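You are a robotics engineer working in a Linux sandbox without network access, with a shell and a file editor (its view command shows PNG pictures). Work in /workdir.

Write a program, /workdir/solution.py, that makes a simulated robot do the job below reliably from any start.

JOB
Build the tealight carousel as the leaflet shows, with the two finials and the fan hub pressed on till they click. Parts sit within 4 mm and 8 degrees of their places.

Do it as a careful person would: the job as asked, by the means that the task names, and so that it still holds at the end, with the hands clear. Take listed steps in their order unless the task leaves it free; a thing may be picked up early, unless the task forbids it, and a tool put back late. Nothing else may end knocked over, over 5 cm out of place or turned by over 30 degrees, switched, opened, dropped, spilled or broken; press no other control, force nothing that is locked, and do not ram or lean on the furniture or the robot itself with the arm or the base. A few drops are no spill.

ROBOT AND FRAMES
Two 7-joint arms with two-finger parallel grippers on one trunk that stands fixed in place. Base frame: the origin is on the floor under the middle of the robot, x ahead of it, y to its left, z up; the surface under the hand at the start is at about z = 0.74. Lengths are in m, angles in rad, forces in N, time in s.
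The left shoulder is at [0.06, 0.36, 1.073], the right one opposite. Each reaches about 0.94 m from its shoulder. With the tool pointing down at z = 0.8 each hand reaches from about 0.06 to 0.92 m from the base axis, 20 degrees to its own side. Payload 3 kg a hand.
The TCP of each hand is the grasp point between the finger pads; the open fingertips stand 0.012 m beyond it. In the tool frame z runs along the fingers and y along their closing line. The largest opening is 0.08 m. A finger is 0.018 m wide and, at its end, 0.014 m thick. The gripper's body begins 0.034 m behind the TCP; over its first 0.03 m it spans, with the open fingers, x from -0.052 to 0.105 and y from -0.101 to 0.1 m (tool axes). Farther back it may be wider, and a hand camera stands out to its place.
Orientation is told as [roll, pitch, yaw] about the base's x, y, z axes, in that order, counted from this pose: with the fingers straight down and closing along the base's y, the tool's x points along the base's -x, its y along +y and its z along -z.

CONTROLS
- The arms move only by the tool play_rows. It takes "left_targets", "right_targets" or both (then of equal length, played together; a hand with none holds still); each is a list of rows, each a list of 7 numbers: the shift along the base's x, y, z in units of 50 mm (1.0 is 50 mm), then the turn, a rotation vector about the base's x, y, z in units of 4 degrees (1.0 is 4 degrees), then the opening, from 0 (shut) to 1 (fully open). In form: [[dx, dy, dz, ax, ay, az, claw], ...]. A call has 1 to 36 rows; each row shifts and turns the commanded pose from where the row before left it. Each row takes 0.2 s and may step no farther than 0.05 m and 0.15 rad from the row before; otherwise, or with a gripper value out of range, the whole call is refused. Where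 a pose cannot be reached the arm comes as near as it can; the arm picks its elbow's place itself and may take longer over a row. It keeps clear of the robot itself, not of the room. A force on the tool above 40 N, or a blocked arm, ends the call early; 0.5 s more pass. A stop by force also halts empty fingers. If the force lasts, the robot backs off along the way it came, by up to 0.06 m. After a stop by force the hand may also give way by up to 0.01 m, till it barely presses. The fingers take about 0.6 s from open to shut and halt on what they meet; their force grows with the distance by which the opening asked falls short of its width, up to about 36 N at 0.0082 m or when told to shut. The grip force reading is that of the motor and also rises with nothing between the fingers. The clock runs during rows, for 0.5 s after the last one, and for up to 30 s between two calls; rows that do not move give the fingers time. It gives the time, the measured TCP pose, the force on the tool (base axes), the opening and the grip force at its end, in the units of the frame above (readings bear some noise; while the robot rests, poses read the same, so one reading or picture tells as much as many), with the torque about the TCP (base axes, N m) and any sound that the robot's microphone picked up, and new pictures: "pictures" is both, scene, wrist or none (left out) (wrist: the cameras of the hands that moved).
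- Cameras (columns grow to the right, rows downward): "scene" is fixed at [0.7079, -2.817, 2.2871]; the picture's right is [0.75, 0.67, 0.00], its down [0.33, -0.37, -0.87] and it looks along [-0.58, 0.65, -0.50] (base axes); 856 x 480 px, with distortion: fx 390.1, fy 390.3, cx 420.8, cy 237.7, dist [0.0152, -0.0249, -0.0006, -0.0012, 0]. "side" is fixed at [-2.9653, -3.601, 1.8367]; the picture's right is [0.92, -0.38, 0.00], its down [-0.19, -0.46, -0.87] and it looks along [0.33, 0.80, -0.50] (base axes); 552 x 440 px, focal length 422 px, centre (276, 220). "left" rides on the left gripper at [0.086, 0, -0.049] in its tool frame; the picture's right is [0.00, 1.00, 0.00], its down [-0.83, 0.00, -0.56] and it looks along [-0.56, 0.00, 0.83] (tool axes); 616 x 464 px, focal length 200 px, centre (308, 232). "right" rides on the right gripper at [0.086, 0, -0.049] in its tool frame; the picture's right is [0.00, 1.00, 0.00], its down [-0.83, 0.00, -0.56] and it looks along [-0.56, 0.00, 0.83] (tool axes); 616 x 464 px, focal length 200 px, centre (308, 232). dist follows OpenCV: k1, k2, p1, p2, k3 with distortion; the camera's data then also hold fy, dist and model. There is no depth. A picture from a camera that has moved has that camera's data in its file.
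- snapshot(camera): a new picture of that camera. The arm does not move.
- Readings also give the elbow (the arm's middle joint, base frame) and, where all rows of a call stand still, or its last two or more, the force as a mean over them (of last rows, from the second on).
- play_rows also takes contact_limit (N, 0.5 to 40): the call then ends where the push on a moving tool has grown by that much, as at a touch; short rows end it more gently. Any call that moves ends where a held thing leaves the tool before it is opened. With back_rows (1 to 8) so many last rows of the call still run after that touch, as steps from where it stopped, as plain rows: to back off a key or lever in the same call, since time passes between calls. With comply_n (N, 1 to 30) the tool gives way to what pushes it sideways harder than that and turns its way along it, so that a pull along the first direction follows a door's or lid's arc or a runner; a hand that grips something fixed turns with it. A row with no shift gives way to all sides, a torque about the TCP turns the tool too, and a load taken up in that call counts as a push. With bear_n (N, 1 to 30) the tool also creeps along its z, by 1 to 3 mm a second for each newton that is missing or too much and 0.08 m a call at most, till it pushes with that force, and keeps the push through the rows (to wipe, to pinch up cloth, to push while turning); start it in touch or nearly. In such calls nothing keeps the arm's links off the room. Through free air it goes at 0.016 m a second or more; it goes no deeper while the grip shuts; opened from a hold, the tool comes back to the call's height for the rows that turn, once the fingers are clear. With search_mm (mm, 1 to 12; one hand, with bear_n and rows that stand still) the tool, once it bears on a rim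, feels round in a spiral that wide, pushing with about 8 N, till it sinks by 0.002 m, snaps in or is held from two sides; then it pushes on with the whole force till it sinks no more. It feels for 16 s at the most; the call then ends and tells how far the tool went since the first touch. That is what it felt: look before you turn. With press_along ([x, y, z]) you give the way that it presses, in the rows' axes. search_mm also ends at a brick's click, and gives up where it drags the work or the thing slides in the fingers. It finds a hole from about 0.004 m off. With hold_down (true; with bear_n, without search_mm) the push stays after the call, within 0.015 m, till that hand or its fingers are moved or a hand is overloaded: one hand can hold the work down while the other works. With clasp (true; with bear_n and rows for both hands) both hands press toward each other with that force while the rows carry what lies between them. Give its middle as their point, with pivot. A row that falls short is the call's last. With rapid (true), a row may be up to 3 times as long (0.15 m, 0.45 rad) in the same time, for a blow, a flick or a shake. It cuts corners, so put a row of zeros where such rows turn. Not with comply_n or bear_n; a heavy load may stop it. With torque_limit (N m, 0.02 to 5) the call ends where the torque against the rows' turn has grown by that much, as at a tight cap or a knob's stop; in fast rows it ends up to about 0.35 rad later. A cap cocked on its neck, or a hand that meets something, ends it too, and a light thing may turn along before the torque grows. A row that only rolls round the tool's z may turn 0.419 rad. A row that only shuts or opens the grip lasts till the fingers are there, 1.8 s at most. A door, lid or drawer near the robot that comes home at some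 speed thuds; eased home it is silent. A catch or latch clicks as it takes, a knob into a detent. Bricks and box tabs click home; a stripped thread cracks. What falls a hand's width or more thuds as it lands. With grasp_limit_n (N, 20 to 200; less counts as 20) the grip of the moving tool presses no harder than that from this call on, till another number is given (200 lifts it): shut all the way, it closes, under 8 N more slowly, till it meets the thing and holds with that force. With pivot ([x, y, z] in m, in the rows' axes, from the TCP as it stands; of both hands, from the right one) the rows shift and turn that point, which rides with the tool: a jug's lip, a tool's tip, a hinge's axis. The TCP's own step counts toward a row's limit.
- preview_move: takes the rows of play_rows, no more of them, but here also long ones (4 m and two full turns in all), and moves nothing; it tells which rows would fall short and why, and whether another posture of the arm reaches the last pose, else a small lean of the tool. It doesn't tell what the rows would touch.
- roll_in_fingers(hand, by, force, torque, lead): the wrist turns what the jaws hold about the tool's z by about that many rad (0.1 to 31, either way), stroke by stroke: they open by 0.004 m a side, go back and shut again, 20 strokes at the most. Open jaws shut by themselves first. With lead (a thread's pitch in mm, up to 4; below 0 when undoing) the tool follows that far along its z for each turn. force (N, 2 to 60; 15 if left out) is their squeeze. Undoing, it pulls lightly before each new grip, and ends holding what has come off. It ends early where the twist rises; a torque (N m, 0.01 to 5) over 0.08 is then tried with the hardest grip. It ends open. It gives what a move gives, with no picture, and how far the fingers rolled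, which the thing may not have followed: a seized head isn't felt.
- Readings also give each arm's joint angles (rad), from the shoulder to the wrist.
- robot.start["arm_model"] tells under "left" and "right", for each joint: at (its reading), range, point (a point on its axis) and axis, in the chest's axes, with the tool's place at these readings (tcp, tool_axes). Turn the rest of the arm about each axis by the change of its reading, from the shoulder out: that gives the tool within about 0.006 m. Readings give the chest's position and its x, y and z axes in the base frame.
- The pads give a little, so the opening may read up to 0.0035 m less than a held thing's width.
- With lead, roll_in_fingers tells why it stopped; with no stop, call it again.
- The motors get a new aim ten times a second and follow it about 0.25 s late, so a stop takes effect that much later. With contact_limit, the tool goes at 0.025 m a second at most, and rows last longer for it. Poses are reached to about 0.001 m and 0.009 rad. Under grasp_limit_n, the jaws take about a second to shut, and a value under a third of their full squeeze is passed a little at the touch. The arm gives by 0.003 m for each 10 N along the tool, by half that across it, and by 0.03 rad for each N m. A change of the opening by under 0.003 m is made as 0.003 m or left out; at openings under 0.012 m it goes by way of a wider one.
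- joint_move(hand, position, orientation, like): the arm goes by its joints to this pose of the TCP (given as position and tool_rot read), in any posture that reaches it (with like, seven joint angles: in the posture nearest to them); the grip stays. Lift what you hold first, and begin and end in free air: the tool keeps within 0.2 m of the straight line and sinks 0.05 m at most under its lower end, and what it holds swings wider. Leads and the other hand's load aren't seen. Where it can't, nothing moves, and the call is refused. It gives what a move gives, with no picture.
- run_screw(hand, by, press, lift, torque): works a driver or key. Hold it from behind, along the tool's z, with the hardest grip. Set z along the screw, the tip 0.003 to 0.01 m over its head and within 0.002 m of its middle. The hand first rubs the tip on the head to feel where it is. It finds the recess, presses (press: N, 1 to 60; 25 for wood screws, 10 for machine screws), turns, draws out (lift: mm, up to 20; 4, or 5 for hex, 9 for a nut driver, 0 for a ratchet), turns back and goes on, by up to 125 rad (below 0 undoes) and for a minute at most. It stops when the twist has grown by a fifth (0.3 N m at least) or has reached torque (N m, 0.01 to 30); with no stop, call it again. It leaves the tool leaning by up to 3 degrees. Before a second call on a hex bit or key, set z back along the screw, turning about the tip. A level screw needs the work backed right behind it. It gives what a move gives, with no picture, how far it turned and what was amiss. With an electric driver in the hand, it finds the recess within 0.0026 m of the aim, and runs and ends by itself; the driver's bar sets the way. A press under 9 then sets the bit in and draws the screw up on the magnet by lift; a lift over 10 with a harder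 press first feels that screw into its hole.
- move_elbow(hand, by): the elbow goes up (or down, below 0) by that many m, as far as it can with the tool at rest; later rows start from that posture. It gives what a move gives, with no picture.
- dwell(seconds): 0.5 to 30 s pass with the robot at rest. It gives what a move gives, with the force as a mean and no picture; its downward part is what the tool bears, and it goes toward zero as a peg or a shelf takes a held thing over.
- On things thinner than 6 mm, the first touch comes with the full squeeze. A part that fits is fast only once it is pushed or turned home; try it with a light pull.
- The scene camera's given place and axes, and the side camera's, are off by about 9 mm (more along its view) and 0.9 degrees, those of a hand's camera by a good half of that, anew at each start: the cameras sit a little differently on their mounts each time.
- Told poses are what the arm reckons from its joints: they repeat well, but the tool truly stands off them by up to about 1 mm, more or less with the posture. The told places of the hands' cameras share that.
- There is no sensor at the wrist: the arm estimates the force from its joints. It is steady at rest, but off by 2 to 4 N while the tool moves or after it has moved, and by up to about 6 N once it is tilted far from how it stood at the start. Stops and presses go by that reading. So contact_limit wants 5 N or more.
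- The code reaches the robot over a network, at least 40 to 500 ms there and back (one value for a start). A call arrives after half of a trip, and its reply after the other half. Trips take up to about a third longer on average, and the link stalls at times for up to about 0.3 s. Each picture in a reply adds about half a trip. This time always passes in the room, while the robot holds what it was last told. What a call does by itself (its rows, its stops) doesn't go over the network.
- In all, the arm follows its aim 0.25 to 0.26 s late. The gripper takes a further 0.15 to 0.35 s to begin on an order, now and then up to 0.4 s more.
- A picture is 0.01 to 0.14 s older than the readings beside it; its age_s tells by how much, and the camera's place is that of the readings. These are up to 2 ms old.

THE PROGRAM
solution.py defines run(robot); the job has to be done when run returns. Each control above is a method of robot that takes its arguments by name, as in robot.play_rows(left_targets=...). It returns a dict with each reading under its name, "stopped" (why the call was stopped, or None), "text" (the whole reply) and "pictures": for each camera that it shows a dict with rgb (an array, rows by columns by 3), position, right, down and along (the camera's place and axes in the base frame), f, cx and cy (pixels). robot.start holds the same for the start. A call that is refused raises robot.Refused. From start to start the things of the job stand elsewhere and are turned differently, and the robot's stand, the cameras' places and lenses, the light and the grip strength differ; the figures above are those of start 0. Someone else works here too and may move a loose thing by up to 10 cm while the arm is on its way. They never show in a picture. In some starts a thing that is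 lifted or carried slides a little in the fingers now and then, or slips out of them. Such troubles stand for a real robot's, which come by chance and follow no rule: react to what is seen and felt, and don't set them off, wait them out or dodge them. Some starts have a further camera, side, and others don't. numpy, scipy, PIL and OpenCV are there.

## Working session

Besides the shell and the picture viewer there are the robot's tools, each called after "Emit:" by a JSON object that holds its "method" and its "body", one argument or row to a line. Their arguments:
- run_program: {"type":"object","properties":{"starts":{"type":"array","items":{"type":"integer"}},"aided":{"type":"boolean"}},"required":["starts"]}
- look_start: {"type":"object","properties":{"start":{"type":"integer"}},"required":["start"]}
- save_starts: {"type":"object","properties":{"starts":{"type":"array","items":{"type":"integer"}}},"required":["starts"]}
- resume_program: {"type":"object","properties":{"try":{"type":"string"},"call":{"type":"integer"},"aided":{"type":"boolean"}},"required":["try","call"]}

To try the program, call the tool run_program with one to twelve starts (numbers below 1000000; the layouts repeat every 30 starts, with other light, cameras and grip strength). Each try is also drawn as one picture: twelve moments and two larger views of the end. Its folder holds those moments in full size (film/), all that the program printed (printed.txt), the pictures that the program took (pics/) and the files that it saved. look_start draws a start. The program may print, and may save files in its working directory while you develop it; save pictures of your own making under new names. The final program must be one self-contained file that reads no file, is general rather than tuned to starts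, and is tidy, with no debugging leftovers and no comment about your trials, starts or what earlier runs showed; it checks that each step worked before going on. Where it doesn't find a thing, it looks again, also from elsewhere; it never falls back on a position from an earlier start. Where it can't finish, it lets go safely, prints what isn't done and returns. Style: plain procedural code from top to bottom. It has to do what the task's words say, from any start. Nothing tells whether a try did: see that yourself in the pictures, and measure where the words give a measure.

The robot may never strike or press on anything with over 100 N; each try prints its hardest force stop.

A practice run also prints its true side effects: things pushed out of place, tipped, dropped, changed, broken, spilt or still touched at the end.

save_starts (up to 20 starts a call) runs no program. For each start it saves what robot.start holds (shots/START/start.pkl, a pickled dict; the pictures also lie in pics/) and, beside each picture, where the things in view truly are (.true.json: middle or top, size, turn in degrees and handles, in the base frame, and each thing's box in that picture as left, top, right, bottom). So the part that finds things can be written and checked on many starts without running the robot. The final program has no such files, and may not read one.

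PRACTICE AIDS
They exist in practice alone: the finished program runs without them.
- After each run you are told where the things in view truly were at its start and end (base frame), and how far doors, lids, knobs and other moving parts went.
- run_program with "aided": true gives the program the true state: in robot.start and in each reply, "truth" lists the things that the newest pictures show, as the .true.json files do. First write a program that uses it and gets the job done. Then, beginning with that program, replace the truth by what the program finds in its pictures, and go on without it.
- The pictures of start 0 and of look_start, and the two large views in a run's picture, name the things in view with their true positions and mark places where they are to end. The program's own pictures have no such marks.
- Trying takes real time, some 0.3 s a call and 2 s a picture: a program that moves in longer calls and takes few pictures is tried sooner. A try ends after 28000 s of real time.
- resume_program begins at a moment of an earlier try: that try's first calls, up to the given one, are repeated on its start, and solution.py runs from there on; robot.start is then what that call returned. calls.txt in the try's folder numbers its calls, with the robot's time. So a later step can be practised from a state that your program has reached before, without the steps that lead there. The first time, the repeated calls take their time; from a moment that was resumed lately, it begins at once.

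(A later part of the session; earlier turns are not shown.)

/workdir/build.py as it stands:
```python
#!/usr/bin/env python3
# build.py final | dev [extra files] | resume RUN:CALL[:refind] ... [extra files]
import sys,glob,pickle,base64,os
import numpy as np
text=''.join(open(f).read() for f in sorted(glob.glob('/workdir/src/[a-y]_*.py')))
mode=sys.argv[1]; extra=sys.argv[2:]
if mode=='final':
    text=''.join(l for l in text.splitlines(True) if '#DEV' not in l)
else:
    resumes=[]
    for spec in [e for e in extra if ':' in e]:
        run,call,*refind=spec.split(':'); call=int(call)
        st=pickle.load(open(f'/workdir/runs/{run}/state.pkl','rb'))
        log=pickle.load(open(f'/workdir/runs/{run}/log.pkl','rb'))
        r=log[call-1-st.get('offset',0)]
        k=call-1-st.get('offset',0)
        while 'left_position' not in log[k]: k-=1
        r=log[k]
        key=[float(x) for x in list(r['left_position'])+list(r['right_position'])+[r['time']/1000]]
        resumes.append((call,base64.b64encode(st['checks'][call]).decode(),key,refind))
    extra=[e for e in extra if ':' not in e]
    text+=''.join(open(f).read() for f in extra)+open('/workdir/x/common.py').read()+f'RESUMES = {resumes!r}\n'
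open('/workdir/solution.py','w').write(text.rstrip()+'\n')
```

View /workdir/v/r.png

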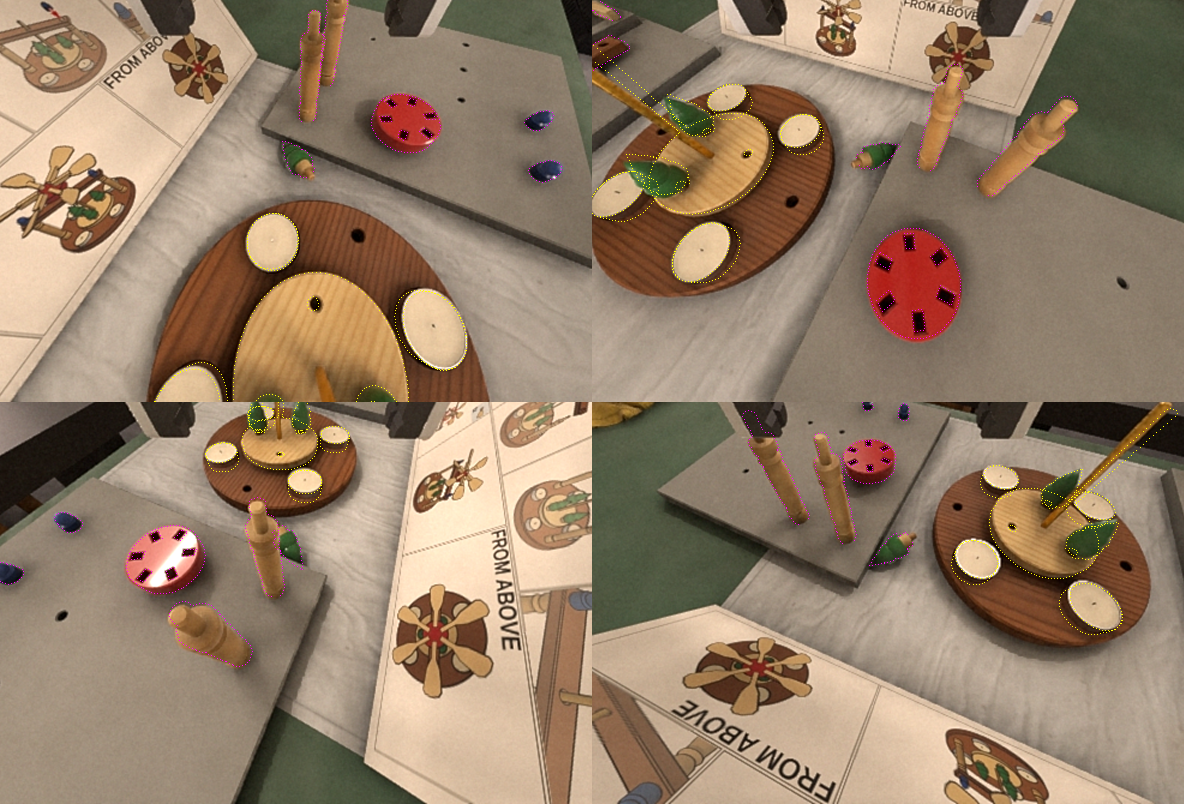

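```bash
cd /workdir && grep -v "tilt 27$\|inf$" runs/064_start216/notes.txt | grep -v "^  cand\|^   s" | cut -c1-190 | sed -n 1,45p; grep CHECK runs/064_start216/notes.txt
```

```text
CHECKPOINT 375 tree real 263
choose tree roll 0 6.05 right [0.611, -0.069, 0.76, 152.522, 19.681, 0.0] [0.436, -0.158, 0.777, 72.522, 19.681, 0.0] tilt 105
  #377 p r 23  t=793.5 [0.4693, -0.0276, 0.8825] [-12.1, 12.0, 90.3] F [0.7, -1.6, 2.2] w 0.0 30.5    
  #378 p r 2  t=794.5 [0.4694, -0.0278, 0.8824] [-12.0, 11.9, 90.3] F [0.9, -1.7, 1.9] w 0.0 30.9    PIC0
  #380 p r 10  t=797.3 [0.5018, -0.1077, 0.8029] [-12.0, 12.0, 89.8] F [1.1, -0.9, 0.5] w 0.0 30.7    
  #381 p r 2  t=798.3 [0.5018, -0.1079, 0.8032] [-12.0, 12.0, 89.8] F [1.5, -1.4, 0.7] w 0.0 31.1    PIC1
locate tree 2 0.64 [0.7, 0.1, -1.5, -1.5, 0.6, -0.6] [0.5341, -0.1039, 0.7554] tilt 105.2
  #383 p r 5  t=800.3 [0.5027, -0.1071, 0.7928] [-11.5, 13.5, 89.5] F [0.5, -0.4, 0.6] w 0.0 30.9    
  #384 p r 7 {'contact_limit': 7} t=802.3 [0.5029, -0.1072, 0.7621] [-11.5, 13.5, 89.5] F [0.9, -0.4, 1.7] w 0.0 30.6    
SAY slide tree at call 384 [0.052, 0.0, 0.0]
  #385 p r 13 {'contact_limit': 8} t=805.5 [0.5548, -0.1075, 0.7622] [-11.5, 13.5, 89.4] F [1.1, -2.0, 1.6] w 0.0 30.9    
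  #386 p r 5  t=807.2 [0.5541, -0.1077, 0.8018] [-11.5, 13.5, 89.5] F [1.5, -1.8, 0.7] w 0.0 30.9    
  #388 p r 32  t=814.5 [0.548, -0.0957, 0.9156] [-0.2, -0.2, -64.0] F [1.1, -0.6, 0.8] w 0.0801 0.0    
  #389 p r 2  t=815.5 [0.548, -0.0957, 0.9156] [-0.2, -0.2, -63.9] F [0.8, -0.6, 0.8] w 0.0801 0.1    PIC2
  #391 p r 16  t=819.5 [0.5356, -0.1284, 0.9157] [0.4, 0.0, 25.9] F [1.6, -1.7, -1.3] w 0.0801 0.1    
  #392 p r 2  t=820.6 [0.5356, -0.1284, 0.9157] [0.4, 0.0, 25.9] F [1.6, -1.5, -1.2] w 0.0801 0.1    PIC3
  #394 p r 16  t=824.6 [0.5684, -0.1393, 0.9155] [0.0, 0.2, 116.2] F [0.9, -2.1, 1.1] w 0.0801 0.1    
  #395 p r 2  t=825.7 [0.5684, -0.1393, 0.9155] [0.0, 0.2, 116.2] F [0.8, -2.3, 1.2] w 0.0801 0.0    PIC4
  #397 p r 16  t=829.8 [0.5788, -0.1066, 0.9157] [0.1, 0.0, -153.8] F [1.2, -2.1, -0.9] w 0.0801 0.0    
  #398 p r 2  t=830.8 [0.5788, -0.1066, 0.9158] [0.1, 0.0, -153.9] F [1.3, -2.2, -1.1] w 0.0801 0.1    PIC5
support base 0.81 [-0.8484, -0.1895, 0.0, 0.0, 0.0, 0.2484]
searched [0.5575, -0.1168, 0.7481] 4 {'hub': 1, 'finial': 2, 'tree': 3, 'turntable': 1, 'pillar': 2, 'beam': 1, 'vane': 6, 'tealight': 4}
CHECKPOINT 398 tree real 465
choose tree roll 0 5.46 right [0.608, -0.067, 0.757, 144.815, 8.415, 0.0] [0.437, -0.16, 0.774, 64.815, 8.415, 0.0] tilt 107
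choose tree roll 0 5.49 right [0.626, -0.037, 0.757, 144.815, 3.415, 0.0] [0.437, -0.16, 0.774, 64.815, 3.415, 0.0] tilt 107
choose tree roll 0 5.87 right [0.616, -0.074, 0.76, 144.815, 18.415, 0.0] [0.438, -0.159, 0.777, 64.815, 18.415, 0.0] tilt 107
choose tree roll 0 6.5 right [0.621, -0.083, 0.762, 139.582, 23.086, -7.816] [0.438, -0.157, 0.779, 64.815, 23.415, 0.0] tilt 107
choose tree roll 0 6.29 right [0.641, -0.049, 0.76, 144.815, 18.415, 0.0] [0.438, -0.159, 0.777, 64.815, 18.415, 0.0] tilt 107
  #400 p r 36  t=868.8 [0.5894, -0.0934, 0.9156] [0.1, 0.0, -65.9] F [-0.5, -2.0, 1.0] w 0.0801 0.0    
  #401 p r 2  t=870.0 [0.5874, -0.093, 0.915] [0.1, 0.0, -65.1] F [1.4, -2.0, 0.3] w 0.0801 0.1    
  #402 p r 2  t=871.0 [0.5874, -0.093, 0.915] [0.1, 0.0, -65.1] F [1.5, -2.0, 0.8] w 0.0801 0.0    PIC6
  #404 p r 16  t=875.1 [0.5757, -0.1252, 0.9151] [-0.1, -0.3, 24.7] F [0.8, -1.6, -0.1] w 0.0801 0.0    
  #405 p r 2  t=876.1 [0.5757, -0.1251, 0.9152] [-0.1, -0.3, 24.6] F [0.6, -1.4, -0.2] w 0.0801 0.1    PIC7
  #407 p r 16  t=880.4 [0.6083, -0.1371, 0.9159] [0.0, -0.1, 114.5] F [2.0, -2.9, 0.0] w 0.0801 0.0    
  #408 p r 2  t=881.4 [0.6082, -0.1371, 0.9159] [0.0, 0.0, 114.5] F [2.1, -2.8, 0.1] w 0.0801 0.0    PIC8
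  #410 p r 16  t=885.5 [0.6203, -0.1049, 0.9153] [0.0, 0.1, -155.4] F [0.0, -1.7, 0.1] w 0.0801 0.0    
  #411 p r 2  t=886.5 [0.6203, -0.1049, 0.9154] [0.0, 0.1, -155.4] F [0.1, -1.9, 0.3] w 0.0801 0.1    PIC9
searched [0.5976, -0.1151, 0.7493] 4 {'hub': 1, 'finial': 2, 'tree': 3, 'turntable': 1, 'pillar': 2, 'beam': 1, 'vane': 6, 'tealight': 4}
CHECKPOINT 411 tree real 704
choose tree roll 0 5.49 right [0.607, -0.067, 0.757, 145.63, 10.712, 0.0] [0.437, -0.16, 0.774, 65.63, 10.712, 0.0] tilt 104
choose tree roll 0 5.87 right [0.615, -0.073, 0.76, 145.63, 20.712, 0.0] [0.438, -0.158, 0.776, 65.63, 20.712, 0.0] tilt 104
choose tree roll 0 5.4 right [0.625, -0.037, 0.757, 145.63, 5.712, 0.0] [0.437, -0.16, 0.774, 65.63, 5.712, 0.0] tilt 104
choose tree roll 0 6.48 right [0.621, -0.082, 0.762, 145.63, 25.712, 0.0] [0.438, -0.157, 0.779, 65.63, 25.712, 0.0] tilt 104
choose tree roll 0 6.27 right [0.64, -0.049, 0.76, 145.63, 20.712, 0.0] [0.438, -0.158, 0.776, 65.63, 20.712, 0.0] tilt 104
  #413 p r 36  t=924.6 [0.5853, -0.0908, 0.9153] [0.2, 0.1, -65.7] F [0.1, -1.3, 0.2] w 0.0801 0.1    
CHECKPOINT 375 tree real 263
CHECKPOINT 398 tree real 465
CHECKPOINT 411 tree real 704
CHECKPOINT 424 tree real 942
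CHECKPOINT 437 tree real 1136
```

```bash
cd /workdir && cp -r src v/src_064
./build.py dev && python3 -m py_compile solution.py
```

```text
(no output)
```

Emit:
{"method": "run_program", "body": {
  "starts": [221,222,223,224,225,226,227,228,229,230,231,232]
}}

```text
start 221: the program ran to its end; ended at 1278 s after 680 calls; force stops 0; side effects: none; picture: runs/065_start221/film.png
truly, at the start (base frame, m): carousel base middle [0.665, 0.087, 0.75], turned -90.0 degrees; carousel turntable middle [0.73, -0.229, 0.817], turned -91.0 degrees; green wooden tree middle [0.614, -0.163, 0.778], turned -91.0 degrees; green wooden tree middle [0.613, -0.216, 0.778], turned -91.0 degrees; green wooden tree middle [0.613, -0.269, 0.778], turned -91.0 degrees; turned pillar middle [0.762, -0.071, 0.808], turned -91.0 degrees; turned pillar middle [0.762, -0.127, 0.808], turned -91.0 degrees; cross beam middle [0.647, 0.342, 0.772], turned 3.0 degrees; fan vane middle [0.521, 0.431, 0.775], turned 93.0 degrees; fan vane middle [0.569, 0.434, 0.775], turned 93.0 degrees; fan vane middle [0.617, 0.437, 0.775], turned 93.0 degrees; fan vane middle [0.665, 0.439, 0.775], turned 93.0 degrees; fan vane middle [0.713, 0.442, 0.775], turned 93.0 degrees; fan vane middle [0.761, 0.445, 0.775], turned 93.0 degrees; cream tealight middle [0.504, 0.234, 0.758], turned 103.0 degrees; cream tealight middle [0.626, 0.259, 0.766], turned -71.0 degrees
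truly, at the end (base frame, m): carousel base middle [0.666, 0.087, 0.75], turned -90.0 degrees; carousel turntable middle [0.666, 0.087, 0.819], turned -94.0 degrees; green wooden tree middle [0.683, 0.112, 0.794], turned 116.0 degrees; green wooden tree middle [0.68, 0.059, 0.794], turned 177.0 degrees; green wooden tree middle [0.635, 0.089, 0.794], turned -3.0 degrees; turned pillar middle [0.666, 0.007, 0.81], turned -91.0 degrees; turned pillar middle [0.666, 0.167, 0.81], turned -76.0 degrees; cross beam middle [0.666, 0.087, 0.861], turned -90.0 degrees; fan vane middle [0.725, 0.116, 0.909], turned 27.0 degrees; fan vane middle [0.662, 0.02, 0.909], turned -93.0 degrees; fan vane middle [0.669, 0.153, 0.909], turned 87.0 degrees; fan vane middle [0.609, 0.123, 0.909], turned 147.0 degrees; fan vane middle [0.606, 0.056, 0.908], turned -153.0 degrees; fan vane middle [0.721, 0.05, 0.909], turned -33.0 degrees; cream tealight middle [0.724, 0.134, 0.761], turned 118.0 degrees; cream tealight middle [0.61, 0.134, 0.761], turned -71.0 degrees
The carousel is built.

start 222: the program ran to its end; ended at 1033 s after 642 calls; force stops 0; side effects: none; picture: runs/065_start222/film.png
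truly, at the start (base frame, m): carousel base middle [0.504, 0.057, 0.75], turned -92.0 degrees; carousel turntable middle [0.588, -0.257, 0.817], turned -87.0 degrees; green wooden tree middle [0.468, -0.197, 0.778], turned -87.0 degrees; green wooden tree middle [0.566, -0.37, 0.768], turned 39.0 degrees; green wooden tree middle [0.473, -0.303, 0.778], turned -87.0 degrees; turned pillar middle [0.611, -0.097, 0.808], turned -87.0 degrees; turned pillar middle [0.613, -0.153, 0.808], turned -87.0 degrees; cross beam middle [0.483, 0.281, 0.772], turned -2.0 degrees; fan vane middle [0.366, 0.381, 0.775], turned 88.0 degrees; fan vane middle [0.414, 0.379, 0.775], turned 88.0 degrees; fan vane middle [0.462, 0.377, 0.775], turned 88.0 degrees; fan vane middle [0.51, 0.376, 0.775], turned 88.0 degrees; fan vane middle [0.558, 0.374, 0.775], turned 88.0 degrees; fan vane middle [0.606, 0.372, 0.775], turned 88.0 degrees; cream tealight middle [0.346, 0.214, 0.766], turned 31.0 degrees; cream tealight middle [0.419, 0.2, 0.766], turned -53.0 degrees
truly, at the end (base frame, m): carousel base middle [0.507, 0.061, 0.75], turned -93.0 degrees; carousel turntable middle [0.507, 0.06, 0.819], turned -91.0 degrees; green wooden tree middle [0.522, 0.034, 0.794], turned 179.0 degrees; green wooden tree middle [0.477, 0.061, 0.794], turned 160.0 degrees; green wooden tree middle [0.523, 0.087, 0.794], turned -58.0 degrees; turned pillar middle [0.512, 0.141, 0.81], turned -46.0 degrees; turned pillar middle [0.503, -0.019, 0.81], turned -62.0 degrees; cross beam middle [0.508, 0.06, 0.861], turned -93.0 degrees; fan vane middle [0.564, 0.025, 0.908], turned -32.0 degrees; fan vane middle [0.506, -0.007, 0.909], turned -92.0 degrees; fan vane middle [0.567, 0.092, 0.909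], turned 28.0 degrees; fan vane middle [0.449, 0.029, 0.909], turned -152.0 degrees; fan vane middle [0.51, 0.127, 0.909], turned 88.0 degrees; fan vane middle [0.451, 0.096, 0.909], turned 148.0 degrees; cream tealight middle [0.567, 0.104, 0.761], turned 26.0 degrees; cream tealight middle [0.561, 0.009, 0.761], turned -56.0 degrees
The carousel is built.

start 223: the program ran to its end; ended at 1311 s after 726 calls; force stops 0; side effects: none; picture: runs/065_start223/film.png
truly, at the start (base frame, m): carousel base middle [0.484, -0.005, 0.75], turned -93.0 degrees; carousel turntable middle [0.57, -0.315, 0.817], turned -90.0 degrees; green wooden tree middle [0.453, -0.25, 0.778], turned -90.0 degrees; green wooden tree middle [0.453, -0.303, 0.778], turned -90.0 degrees; green wooden tree middle [0.427, -0.422, 0.768], turned 4.0 degrees; turned pillar middle [0.6, -0.157, 0.808], turned -90.0 degrees; turned pillar middle [0.6, -0.213, 0.808], turned -90.0 degrees; cross beam middle [0.491, 0.235, 0.772], turned -2.0 degrees; fan vane middle [0.375, 0.335, 0.775], turned 88.0 degrees; fan vane middle [0.423, 0.333, 0.775], turned 88.0 degrees; fan vane middle [0.471, 0.331, 0.775], turned 88.0 degrees; fan vane middle [0.519, 0.33, 0.775], turned 88.0 degrees; fan vane middle [0.567, 0.328, 0.775], turned 88.0 degrees; fan vane middle [0.615, 0.326, 0.775], turned 88.0 degrees; cream tealight middle [0.391, 0.137, 0.758], turned -91.0 degrees; cream tealight middle [0.472, 0.186, 0.766], turned 6.0 degrees
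truly, at the end (base frame, m): carousel base middle [0.484, -0.004, 0.75], turned -93.0 degrees; carousel turntable middle [0.485, -0.005, 0.819], turned -92.0 degrees; green wooden tree middle [0.499, -0.032, 0.794], turned -176.0 degrees; green wooden tree middle [0.454, -0.004, 0.794], turned -1.0 degrees; green wooden tree middle [0.501, 0.022, 0.794], turned 64.0 degrees; turned pillar middle [0.481, -0.084, 0.81], turned -80.0 degrees; cross beam middle [0.485, -0.005, 0.861], turned -93.0 degrees; fan vane middle [0.48, -0.072, 0.909], turned -94.0 degrees; fan vane middle [0.49, 0.062, 0.909], turned 86.0 degrees; fan vane middle [0.425, -0.034, 0.909], turned -154.0 degrees; fan vane middle [0.429, 0.032, 0.909], turned 146.0 degrees; fan vane middle [0.54, -0.042, 0.909], turned -34.0 degrees; fan vane middle [0.545, 0.024, 0.909], turned 26.0 degrees; cream tealight middle [0.43, 0.045, 0.761], turned -105.0 degrees; cream tealight middle [0.544, 0.04, 0.761], turned -12.0 degrees; cream tealight middle [0.539, -0.054, 0.761], turned 15.0 degrees
The carousel is built.

start 224: the program ran to its end; ended at 1205 s after 703 calls; force stops 0; side effects: none; picture: runs/065_start224/film.png
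truly, at the start (base frame, m): carousel base middle [0.623, 0.058, 0.75], turned -92.0 degrees; carousel turntable middle [0.67, -0.265, 0.817], turned -90.0 degrees; green wooden tree middle [0.553, -0.2, 0.778], turned -90.0 degrees; green wooden tree middle [0.553, -0.253, 0.778], turned -90.0 degrees; green wooden tree middle [0.518, -0.358, 0.768], turned 21.0 degrees; turned pillar middle [0.7, -0.107, 0.808], turned -90.0 degrees; turned pillar middle [0.7, -0.163, 0.808], turned -90.0 degrees; cross beam middle [0.589, 0.28, 0.772], turned 1.0 degrees; fan vane middle [0.468, 0.374, 0.775], turned 91.0 degrees; fan vane middle [0.516, 0.375, 0.775], turned 91.0 degrees; fan vane middle [0.564, 0.376, 0.775], turned 91.0 degrees; fan vane middle [0.612, 0.376, 0.775], turned 91.0 degrees; fan vane middle [0.66, 0.377, 0.775], turned 91.0 degrees; fan vane middle [0.708, 0.377, 0.775], turned 91.0 degrees; cream tealight middle [0.492, 0.201, 0.766], turned 90.0 degrees; cream tealight middle [0.555, 0.219, 0.766], turned -89.0 degrees
truly, at the end (base frame, m): carousel base middle [0.624, 0.058, 0.75], turned -92.0 degrees; carousel turntable middle [0.624, 0.058, 0.819], turned -92.0 degrees; green wooden tree middle [0.64, 0.084, 0.794], turned -61.0 degrees; green wooden tree middle [0.639, 0.031, 0.794], turned 177.0 degrees; green wooden tree middle [0.593, 0.059, 0.794], turned 95.0 degrees; turned pillar middle [0.627, 0.138, 0.81], turned -73.0 degrees; turned pillar middle [0.622, -0.022, 0.81], turned -79.0 degrees; cross beam middle [0.624, 0.058, 0.861], turned -92.0 degrees; fan vane middle [0.624, -0.009, 0.909], turned -91.0 degrees; fan vane middle [0.682, 0.023, 0.908], turned -31.0 degrees; fan vane middle [0.683, 0.09, 0.909], turned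 29.0 degrees; fan vane middle [0.626, 0.125, 0.909], turned 89.0 degrees; fan vane middle [0.567, 0.092, 0.909], turned 149.0 degrees; fan vane middle [0.566, 0.025, 0.909], turned -151.0 degrees; cream tealight middle [0.683, 0.104, 0.761], turned 89.0 degrees; cream tealight middle [0.569, 0.107, 0.761], turned -106.0 degrees
The carousel is built.

start 225: the program ran to its end; ended at 1498 s after 753 calls; force stops 0; side effects: none; picture: runs/065_start225/film.png
truly, at the start (base frame, m): carousel base middle [0.668, 0.11, 0.75], turned -90.0 degrees; carousel turntable middle [0.72, -0.215, 0.817], turned -90.0 degrees; green wooden tree middle [0.603, -0.15, 0.778], turned -90.0 degrees; green wooden tree middle [0.603, -0.203, 0.778], turned -90.0 degrees; green wooden tree middle [0.64, -0.325, 0.768], turned -85.0 degrees; turned pillar middle [0.75, -0.057, 0.808], turned -90.0 degrees; turned pillar middle [0.75, -0.113, 0.808], turned -90.0 degrees; cross beam middle [0.638, 0.333, 0.772], turned 0.0 degrees; fan vane middle [0.518, 0.429, 0.775], turned 90.0 degrees; fan vane middle [0.566, 0.429, 0.775], turned 90.0 degrees; fan vane middle [0.614, 0.429, 0.775], turned 90.0 degrees; fan vane middle [0.662, 0.429, 0.775], turned 90.0 degrees; fan vane middle [0.71, 0.429, 0.775], turned 90.0 degrees; fan vane middle [0.758, 0.429, 0.775], turned 90.0 degrees; cream tealight middle [0.49, 0.281, 0.766], turned 5.0 degrees; cream tealight middle [0.603, 0.272, 0.766], turned -90.0 degrees
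truly, at the end (base frame, m): carousel base middle [0.669, 0.11, 0.75], turned -90.0 degrees; carousel turntable middle [0.669, 0.11, 0.819], turned -92.0 degrees; green wooden tree middle [0.685, 0.136, 0.794], turned 93.0 degrees; green wooden tree middle [0.683, 0.082, 0.794], turned 177.0 degrees; green wooden tree middle [0.638, 0.111, 0.794], turned 19.0 degrees; turned pillar middle [0.669, 0.19, 0.81], turned -88.0 degrees; turned pillar middle [0.669, 0.03, 0.81], turned -67.0 degrees; cross beam middle [0.669, 0.109, 0.861], turned -90.0 degrees; fan vane middle [0.726, 0.075, 0.909], turned -31.0 degrees; fan vane middle [0.668, 0.042, 0.909], turned -91.0 degrees; fan vane middle [0.67, 0.176, 0.909], turned 89.0 degrees; fan vane middle [0.612, 0.144, 0.909], turned 149.0 degrees; fan vane middle [0.61, 0.077, 0.909], turned -151.0 degrees; fan vane middle [0.727, 0.142, 0.909], turned 29.0 degrees; cream tealight middle [0.725, 0.158, 0.761], turned 7.0 degrees; cream tealight middle [0.726, 0.061, 0.761], turned -91.0 degrees
The carousel is built.

start 226: the program ran to its end; ended at 1201 s after 714 calls; force stops 0; side effects: none; picture: runs/065_start226/film.png
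truly, at the start (base frame, m): carousel base middle [0.581, 0.009, 0.75], turned -89.0 degrees; carousel turntable middle [0.62, -0.315, 0.817], turned -90.0 degrees; green wooden tree middle [0.503, -0.25, 0.778], turned -90.0 degrees; green wooden tree middle [0.576, -0.425, 0.768], turned -148.0 degrees; green wooden tree middle [0.503, -0.356, 0.778], turned -90.0 degrees; turned pillar middle [0.65, -0.157, 0.808], turned -90.0 degrees; turned pillar middle [0.65, -0.213, 0.808], turned -90.0 degrees; cross beam middle [0.538, 0.233, 0.772], turned 0.0 degrees; fan vane middle [0.418, 0.329, 0.775], turned 90.0 degrees; fan vane middle [0.466, 0.329, 0.775], turned 90.0 degrees; fan vane middle [0.514, 0.329, 0.775], turned 90.0 degrees; fan vane middle [0.562, 0.329, 0.775], turned 90.0 degrees; fan vane middle [0.61, 0.329, 0.775], turned 90.0 degrees; fan vane middle [0.658, 0.329, 0.775], turned 90.0 degrees; cream tealight middle [0.401, 0.153, 0.766], turned 19.0 degrees; cream tealight middle [0.497, 0.154, 0.766], turned -143.0 degrees
truly, at the end (base frame, m): carousel base middle [0.581, 0.015, 0.75], turned -94.0 degrees; carousel turntable middle [0.581, 0.014, 0.819], turned -95.0 degrees; green wooden tree middle [0.599, 0.04, 0.794], turned -63.0 degrees; green wooden tree middle [0.55, 0.017, 0.794], turned -32.0 degrees; green wooden tree middle [0.594, -0.013, 0.794], turned -171.0 degrees; turned pillar middle [0.575, -0.065, 0.81], turned -80.0 degrees; turned pillar middle [0.586, 0.095, 0.81], turned -79.0 degrees; cross beam middle [0.581, 0.015, 0.861], turned -94.0 degrees; fan vane middle [0.637, -0.023, 0.909], turned -33.0 degrees; fan vane middle [0.577, -0.053, 0.908], turned -93.0 degrees; fan vane middle [0.585, 0.081,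 0.909], turned 87.0 degrees; fan vane middle [0.641, 0.044, 0.909], turned 27.0 degrees; fan vane middle [0.525, 0.051, 0.909], turned 147.0 degrees; fan vane middle [0.521, -0.016, 0.909], turned -153.0 degrees; cream tealight middle [0.64, 0.058, 0.761], turned 22.0 degrees; cream tealight middle [0.522, -0.029, 0.761], turned -162.0 degrees
The carousel is built.

start 227: the program ran to its end; ended at 1101 s after 646 calls; force stops 0; side effects: none; picture: runs/065_start227/film.png
truly, at the start (base frame, m): carousel base middle [0.561, 0.133, 0.75], turned -93.0 degrees; carousel turntable middle [0.635, -0.219, 0.817], turned -89.0 degrees; green wooden tree middle [0.517, -0.156, 0.778], turned -89.0 degrees; green wooden tree middle [0.469, -0.324, 0.768], turned 78.0 degrees; green wooden tree middle [0.519, -0.262, 0.778], turned -89.0 degrees; turned pillar middle [0.663, -0.061, 0.808], turned -89.0 degrees; turned pillar middle [0.664, -0.117, 0.808], turned -89.0 degrees; cross beam middle [0.546, 0.377, 0.772], turned 1.0 degrees; fan vane middle [0.424, 0.471, 0.775], turned 91.0 degrees; fan vane middle [0.472, 0.472, 0.775], turned 91.0 degrees; fan vane middle [0.52, 0.472, 0.775], turned 91.0 degrees; fan vane middle [0.568, 0.473, 0.775], turned 91.0 degrees; fan vane middle [0.616, 0.474, 0.775], turned 91.0 degrees; fan vane middle [0.664, 0.474, 0.775], turned 91.0 degrees; cream tealight middle [0.414, 0.379, 0.766], turned 164.0 degrees; cream tealight middle [0.417, 0.278, 0.759], turned -42.0 degrees
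truly, at the end (base frame, m): carousel base middle [0.562, 0.133, 0.75], turned -93.0 degrees; carousel turntable middle [0.562, 0.132, 0.819], turned -94.0 degrees; green wooden tree middle [0.579, 0.158, 0.794], turned 119.0 degrees; green wooden tree middle [0.531, 0.134, 0.794], turned 134.0 degrees; green wooden tree middle [0.575, 0.105, 0.794], turned 175.0 degrees; turned pillar middle [0.557, 0.053, 0.81], turned -77.0 degrees; turned pillar middle [0.566, 0.212, 0.81], turned -77.0 degrees; cross beam middle [0.562, 0.133, 0.861], turned -93.0 degrees; fan vane middle [0.619, 0.096, 0.908], turned -32.0 degrees; fan vane middle [0.504, 0.1, 0.909], turned -152.0 degrees; fan vane middle [0.506, 0.167, 0.909], turned 148.0 degrees; fan vane middle [0.565, 0.198, 0.909], turned 88.0 degrees; fan vane middle [0.622, 0.163, 0.909], turned 28.0 degrees; fan vane middle [0.561, 0.065, 0.908], turned -92.0 degrees; cream tealight middle [0.508, 0.183, 0.761], turned 147.0 degrees; cream tealight middle [0.616, 0.082, 0.761], turned -49.0 degrees
The carousel is built.

start 228: the program ran to its end; ended at 1530 s after 844 calls; force stops 0; side effects: none; picture: runs/065_start228/film.png
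truly, at the start (base frame, m): carousel base middle [0.627, 0.165, 0.75], turned -88.0 degrees; carousel turntable middle [0.67, -0.165, 0.817], turned -90.0 degrees; green wooden tree middle [0.67, -0.271, 0.768], turned 151.0 degrees; green wooden tree middle [0.553, -0.153, 0.778], turned -90.0 degrees; green wooden tree middle [0.528, -0.253, 0.768], turned 103.0 degrees; turned pillar middle [0.7, -0.007, 0.808], turned -90.0 degrees; turned pillar middle [0.7, -0.063, 0.808], turned -90.0 degrees; cross beam middle [0.589, 0.387, 0.772], turned 2.0 degrees; fan vane middle [0.466, 0.478, 0.775], turned 92.0 degrees; fan vane middle [0.514, 0.48, 0.775], turned 92.0 degrees; fan vane middle [0.562, 0.482, 0.775], turned 92.0 degrees; fan vane middle [0.61, 0.483, 0.775], turned 92.0 degrees; fan vane middle [0.658, 0.485, 0.775], turned 92.0 degrees; fan vane middle [0.706, 0.487, 0.775], turned 92.0 degrees; cream tealight middle [0.466, 0.275, 0.759], turned -1.0 degrees; cream tealight middle [0.544, 0.311, 0.766], turned -135.0 degrees
truly, at the end (base frame, m): carousel base middle [0.628, 0.165, 0.75], turned -88.0 degrees; carousel turntable middle [0.628, 0.165, 0.819], turned -89.0 degrees; green wooden tree middle [0.645, 0.139, 0.794], turned 45.0 degrees; green wooden tree middle [0.643, 0.192, 0.794], turned 95.0 degrees; green wooden tree middle [0.597, 0.165, 0.794], turned 165.0 degrees; turned pillar middle [0.631, 0.085, 0.81], turned -74.0 degrees; turned pillar middle [0.626, 0.245, 0.81], turned -94.0 degrees; cross beam middle [0.628, 0.165, 0.861], turned -88.0 degrees; fan vane middle [0.572, 0.13, 0.909], turned -148.0 degrees; fan vane middle [0.631, 0.098, 0.909], turned -88.0 degrees; fan vane middle [0.569, 0.197, 0.909], turned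 152.0 degrees; fan vane middle [0.626, 0.232, 0.909], turned 92.0 degrees; fan vane middle [0.685, 0.201, 0.909], turned 32.0 degrees; fan vane middle [0.687, 0.134, 0.909], turned -28.0 degrees; cream tealight middle [0.571, 0.21, 0.761], turned 55.0 degrees; cream tealight middle [0.684, 0.214, 0.761], turned -147.0 degrees
The carousel is built.

start 229: the program ran to its end; ended at 1088 s after 646 calls; force stops 0; side effects: none; picture: runs/065_start229/film.png
truly, at the start (base frame, m): carousel base middle [0.535, 0.104, 0.75], turned -88.0 degrees; carousel turntable middle [0.57, -0.215, 0.817], turned -90.0 degrees; green wooden tree middle [0.453, -0.15, 0.778], turned -90.0 degrees; green wooden tree middle [0.591, -0.314, 0.768], turned -1.0 degrees; green wooden tree middle [0.392, -0.311, 0.768], turned 103.0 degrees; turned pillar middle [0.6, -0.057, 0.808], turned -90.0 degrees; turned pillar middle [0.6, -0.113, 0.808], turned -90.0 degrees; cross beam middle [0.488, 0.333, 0.772], turned 0.0 degrees; fan vane middle [0.368, 0.429, 0.775], turned 90.0 degrees; fan vane middle [0.416, 0.429, 0.775], turned 90.0 degrees; fan vane middle [0.464, 0.429, 0.775], turned 90.0 degrees; fan vane middle [0.512, 0.429, 0.775], turned 90.0 degrees; fan vane middle [0.56, 0.429, 0.775], turned 90.0 degrees; fan vane middle [0.608, 0.429, 0.775], turned 90.0 degrees; cream tealight middle [0.339, 0.331, 0.766], turned 126.0 degrees; cream tealight middle [0.453, 0.272, 0.766], turned -90.0 degrees
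truly, at the end (base frame, m): carousel base middle [0.534, 0.104, 0.75], turned -93.0 degrees; carousel turntable middle [0.534, 0.104, 0.819], turned -95.0 degrees; green wooden tree middle [0.547, 0.076, 0.794], turned -99.0 degrees; green wooden tree middle [0.504, 0.107, 0.794], turned 174.0 degrees; turned pillar middle [0.538, 0.183, 0.81], turned -78.0 degrees; turned pillar middle [0.531, 0.024, 0.81], turned -78.0 degrees; cross beam middle [0.535, 0.103, 0.861], turned -93.0 degrees; fan vane middle [0.535, 0.037, 0.909], turned -90.0 degrees; fan vane middle [0.593, 0.07, 0.908], turned -30.0 degrees; fan vane middle [0.477, 0.137, 0.909], turned 150.0 degrees; fan vane middle [0.593, 0.137, 0.909], turned 30.0 degrees; fan vane middle [0.535, 0.171, 0.909], turned 90.0 degrees; fan vane middle [0.477, 0.07, 0.909], turned -150.0 degrees; cream tealight middle [0.593, 0.148, 0.761], turned 110.0 degrees; cream tealight middle [0.589, 0.053, 0.761], turned -108.0 degrees; cream tealight middle [0.476, 0.058, 0.761], turned -54.0 degrees
The carousel is built.

start 230: the program ran to its end; ended at 999 s after 641 calls; force stops 0; side effects: none; picture: runs/065_start230/film.png
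truly, at the start (base frame, m): carousel base middle [0.524, -0.021, 0.75], turned -95.0 degrees; carousel turntable middle [0.62, -0.365, 0.817], turned -90.0 degrees; green wooden tree middle [0.503, -0.3, 0.778], turned -90.0 degrees; green wooden tree middle [0.503, -0.353, 0.778], turned -90.0 degrees; green wooden tree middle [0.424, -0.46, 0.768], turned -85.0 degrees; turned pillar middle [0.65, -0.207, 0.808], turned -90.0 degrees; turned pillar middle [0.65, -0.263, 0.808], turned -90.0 degrees; cross beam middle [0.529, 0.217, 0.772], turned -8.0 degrees; fan vane middle [0.423, 0.328, 0.775], turned 82.0 degrees; fan vane middle [0.471, 0.322, 0.775], turned 82.0 degrees; fan vane middle [0.518, 0.315, 0.775], turned 82.0 degrees; fan vane middle [0.566, 0.308, 0.775], turned 82.0 degrees; fan vane middle [0.613, 0.302, 0.775], turned 82.0 degrees; fan vane middle [0.661, 0.295, 0.775], turned 82.0 degrees; cream tealight middle [0.39, 0.135, 0.758], turned 102.0 degrees; cream tealight middle [0.485, 0.161, 0.766], turned -98.0 degrees
truly, at the end (base frame, m): carousel base middle [0.53, -0.021, 0.75], turned -98.0 degrees; carousel turntable middle [0.53, -0.021, 0.819], turned -98.0 degrees; green wooden tree middle [0.541, -0.049, 0.794], turned 171.0 degrees; green wooden tree middle [0.499, -0.016, 0.794], turned 55.0 degrees; green wooden tree middle [0.548, 0.004, 0.794], turned -83.0 degrees; turned pillar middle [0.519, -0.1, 0.81], turned -85.0 degrees; turned pillar middle [0.54, 0.059, 0.81], turned -41.0 degrees; cross beam middle [0.529, -0.02, 0.861], turned -98.0 degrees; fan vane middle [0.582, -0.064, 0.908], turned -40.0 degrees; fan vane middle [0.542, 0.045, 0.909], turned 80.0 degrees; fan vane middle [0.519, -0.087, 0.909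], turned -100.0 degrees; fan vane middle [0.467, -0.044, 0.909], turned -160.0 degrees; fan vane middle [0.593, 0.002, 0.909], turned 20.0 degrees; fan vane middle [0.479, 0.022, 0.909], turned 140.0 degrees; cream tealight middle [0.579, -0.076, 0.761], turned 105.0 degrees; cream tealight middle [0.467, -0.061, 0.761], turned -119.0 degrees
The carousel is built.

start 231: the program ran to its end; ended at 1412 s after 674 calls; force stops 0; side effects: none; picture: runs/065_start231/film.png
truly, at the start (base frame, m): carousel base middle [0.478, 0.101, 0.75], turned -92.0 degrees; carousel turntable middle [0.57, -0.215, 0.817], turned -90.0 degrees; green wooden tree middle [0.453, -0.15, 0.778], turned -90.0 degrees; green wooden tree middle [0.453, -0.203, 0.778], turned -90.0 degrees; green wooden tree middle [0.381, -0.304, 0.768], turned 63.0 degrees; turned pillar middle [0.6, -0.057, 0.808], turned -90.0 degrees; turned pillar middle [0.6, -0.113, 0.808], turned -90.0 degrees; cross beam middle [0.488, 0.333, 0.772], turned 0.0 degrees; fan vane middle [0.368, 0.429, 0.775], turned 90.0 degrees; fan vane middle [0.416, 0.429, 0.775], turned 90.0 degrees; fan vane middle [0.464, 0.429, 0.775], turned 90.0 degrees; fan vane middle [0.512, 0.429, 0.775], turned 90.0 degrees; fan vane middle [0.56, 0.429, 0.775], turned 90.0 degrees; fan vane middle [0.608, 0.429, 0.775], turned 90.0 degrees; cream tealight middle [0.378, 0.247, 0.766], turned -104.0 degrees; cream tealight middle [0.453, 0.272, 0.766], turned -90.0 degrees
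truly, at the end (base frame, m): carousel base middle [0.477, 0.105, 0.75], turned -95.0 degrees; carousel turntable middle [0.477, 0.105, 0.819], turned -100.0 degrees; green wooden tree middle [0.496, 0.129, 0.794], turned 67.0 degrees; green wooden tree middle [0.488, 0.076, 0.794], turned -7.0 degrees; green wooden tree middle [0.446, 0.11, 0.794], turned 140.0 degrees; turned pillar middle [0.47, 0.025, 0.81], turned -79.0 degrees; turned pillar middle [0.483, 0.185, 0.81], turned -48.0 degrees; cross beam middle [0.477, 0.105, 0.861], turned -95.0 degrees; fan vane middle [0.468, 0.038, 0.908], turned -98.0 degrees; fan vane middle [0.539, 0.13, 0.909], turned 22.0 degrees; fan vane middle [0.486, 0.171, 0.909], turned 82.0 degrees; fan vane middle [0.424, 0.145, 0.909], turned 142.0 degrees; fan vane middle [0.415, 0.079, 0.909], turned -158.0 degrees; fan vane middle [0.53, 0.064, 0.908], turned -38.0 degrees; cream tealight middle [0.53, 0.053, 0.761], turned -124.0 degrees; cream tealight middle [0.424, 0.156, 0.761], turned -109.0 degrees
The carousel is built.

start 232: the program ran to its end; ended at 1271 s after 678 calls; force stops 0; side effects: none; picture: runs/065_start232/film.png
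truly, at the start (base frame, m): carousel base middle [0.595, 0.171, 0.75], turned -88.0 degrees; carousel turntable middle [0.67, -0.165, 0.817], turned -90.0 degrees; green wooden tree middle [0.579, -0.28, 0.768], turned -139.0 degrees; green wooden tree middle [0.553, -0.153, 0.778], turned -90.0 degrees; green wooden tree middle [0.531, -0.276, 0.768], turned -162.0 degrees; turned pillar middle [0.7, -0.007, 0.808], turned -90.0 degrees; turned pillar middle [0.7, -0.063, 0.808], turned -90.0 degrees; cross beam middle [0.585, 0.408, 0.772], turned -7.0 degrees; fan vane middle [0.478, 0.519, 0.775], turned 83.0 degrees; fan vane middle [0.525, 0.512, 0.775], turned 83.0 degrees; fan vane middle [0.573, 0.506, 0.775], turned 83.0 degrees; fan vane middle [0.621, 0.5, 0.775], turned 83.0 degrees; fan vane middle [0.668, 0.494, 0.775], turned 83.0 degrees; fan vane middle [0.716, 0.488, 0.775], turned 83.0 degrees; cream tealight middle [0.473, 0.361, 0.766], turned -97.0 degrees; cream tealight middle [0.542, 0.352, 0.766], turned -97.0 degrees
truly, at the end (base frame, m): carousel base middle [0.597, 0.171, 0.75], turned -90.0 degrees; carousel turntable middle [0.597, 0.171, 0.819], turned -92.0 degrees; green wooden tree middle [0.611, 0.143, 0.794], turned 128.0 degrees; green wooden tree middle [0.566, 0.172, 0.794], turned -117.0 degrees; turned pillar middle [0.597, 0.251, 0.81], turned -75.0 degrees; turned pillar middle [0.596, 0.091, 0.81], turned -76.0 degrees; cross beam middle [0.597, 0.17, 0.861], turned -90.0 degrees; fan vane middle [0.539, 0.203, 0.909], turned 150.0 degrees; fan vane middle [0.598, 0.104, 0.909], turned -90.0 degrees; fan vane middle [0.596, 0.237, 0.909], turned 91.0 degrees; fan vane middle [0.655, 0.204, 0.909], turned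 30.0 degrees; fan vane middle [0.54, 0.136, 0.909], turned -150.0 degrees; fan vane middle [0.655, 0.137, 0.908], turned -30.0 degrees; cream tealight middle [0.54, 0.218, 0.761], turned -113.0 degrees; cream tealight middle [0.653, 0.218, 0.761], turned -112.0 degrees; cream tealight middle [0.54, 0.122, 0.761], turned -127.0 degrees
The carousel is built.
```

```bash
cd /workdir; for r in runs/065_*; do echo "$(basename $r): $(grep '^SAY' $r/notes.txt | sed 's/SAY //; s/at call //' | tr '\n' ';')"; done; cat slips.py | head -30
```

```text
065_start221: setback tealight 167 shunt;
065_start222: 
065_start223: setback tealight 137 ;setback tealight 172 shunt;setback tealight 240 ;
065_start224: setback tealight 156 ;setback tealight 187 shunt;unfold left 217 [2.36, -0.56, -2.22, 2.49, -1.02, 0.52, -0.04];
065_start225: setback tealight 108 ;setback beam 392 ;setback beam 416 ;
065_start226: setback tealight 168 shunt;setback tealight 200 shunt;
065_start227: 
065_start228: setback tealight 140 shunt;slide tealight 200 [-0.012, -0.02, 0.0];setback turntable 338 ;setback hub 620 ;
065_start229: 
065_start230: 
065_start231: setback tealight 112 ;
065_start232: setback tealight 167 shunt;
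import glob,re,sys
n=0
for f in sorted(glob.glob('/workdir/runs/0*/notes.txt')):
    run=f.split('/')[-2]
    if run[:3] not in sys.argv[1:]: continue
    L=open(f).read().splitlines(); kind=None; n+=1; out=[]
    for i,l in enumerate(L):
        if l.startswith('CHECKPOINT'): kind=l.split()[2]
        if 'held thing left' in l:
            row=re.search(r'row (\d+)',l).group(1); pos=re.search(r't=\S+ (\[.*?\])',l).group(1)
            c=next((x for x in L[i:] if x.startswith('  cand '+kind) and x.endswith('True') and float(x.split('good ')[1].split()[0])>0.6),'')
            m=re.search(r'\] (\d+) score.*low (\S+)',c)
            out.append('%s r%s/%s z%.2f ->%s'%(kind,row,l.split()[3],eval(pos)[2],m and m.groups()))
    if out: print(run,'; '.join(out))
print(n,'runs')
```

```bash
cd /workdir && for s in 223:137 223:240 224:156 225:108 225:392 225:416 228:338 228:620 231:112; do r=065_start${s%:*}; c=${s#*:}; echo "== $s"; grep -B14 "SAY setback.* $c " runs/$r/notes.txt | grep -v "^   s\|^  cand" | grep "held thing\|inspect\|inserted\|felt\|blocked\|locate\|contact_limit.*stop\|force" | cut -c1-60,100-230 | tail -4; done
```

```text
== 223:137
locate tealight 2 0.83 [0.0, 0.6, 0.5, 0.0, 0.0, 0.0] [0.524
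  #135 p l 15  t=244.3 [0.5779, -0.0968, 0.8559] [0.2, -0.1,opped in row 15 (left hand): the held thing left the tool; the commanded pose is now the measured one {'stopped in row 15 (left han
== 223:240
locate tealight 2 0.88 [0.1, 0.4, 0.4, -0.5, -0.9, 0.4] [0.3
  #238 p l 6  t=459.1 [0.4285, 0.0462, 0.8147] [0.0, 0.0, -9pped in row 6 (left hand): the held thing left the tool; the commanded pose is now the measured one {'stopped in row 6 (left hand)'
== 224:156
locate tealight 1 0.74 [-0.7, 0.8, 3.8, 0.0, 0.0, 0.0] [0.68
locate tealight 2 0.4 [0.7, -0.3, 1.1, 0.0, 0.0, 0.0] [0.794
== 225:108
locate tealight 2 0.89 [-0.0, 0.8, 1.0, 0.0, 0.0, 0.0] [0.60
== 225:392
locate beam 2 0.9 [-0.3, 0.7, 0.4, 1.5, -0.2, -0.2] [0.6376,
  #390 p l 22  t=797.9 [0.6621, 0.2475, 0.9395] [2.1, -0.1, pped in row 12 (left hand): the held thing left the tool; the commanded pose is now the measured one {'heard': 'thud', 'stopped in 
== 225:416
locate beam 2 0.92 [0.3, -0.8, -0.6, -4.6, 0.3, -0.2] [0.652
  #415 p l 7 {'contact_limit': 7} t=848.2 [0.6501, 0.2759, 0, 0.6] w 0.0359 0.0 stopped in row 7 (left hand): the force on the tool changed by as much as was asked; the commanded pose now lie
pick blocked
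== 228:338
inspect turntable 0.9 [3.2, 0.1, 0.8, -0.0, 1.2, 0.0]
  #336 p r 8 {'contact_limit': 6} t=718.1 [0.672, -0.1603, 0, 2.0] w 0.0055 43.3 stopped in row 6 (right hand): the force on the tool changed by as much as was asked; the commanded pose now l
== 228:620
locate hub 2 0.92 [-0.9, 0.8, -0.0, -0.0, -0.6, 0.3] [0.6076
  #618 p l 17  t=1185.4 [0.6209, 0.0039, 0.9486] [0.6, -0.1,topped in row 11 (left hand): the held thing left the tool; the commanded pose is now the measured one {'heard': 'thud', 'stopped i
== 231:112
locate tealight 2 0.91 [0.3, -1.0, -0.4, 0.0, 0.0, 0.0] [0.6
  #110 p l 12  t=254.2 [0.4704, 0.1215, 0.8159] [0.2, -0.2, stopped in row 11 (left hand): the held thing left the tool; the commanded pose is now the measured one {'stopped in row 11 (left h
```

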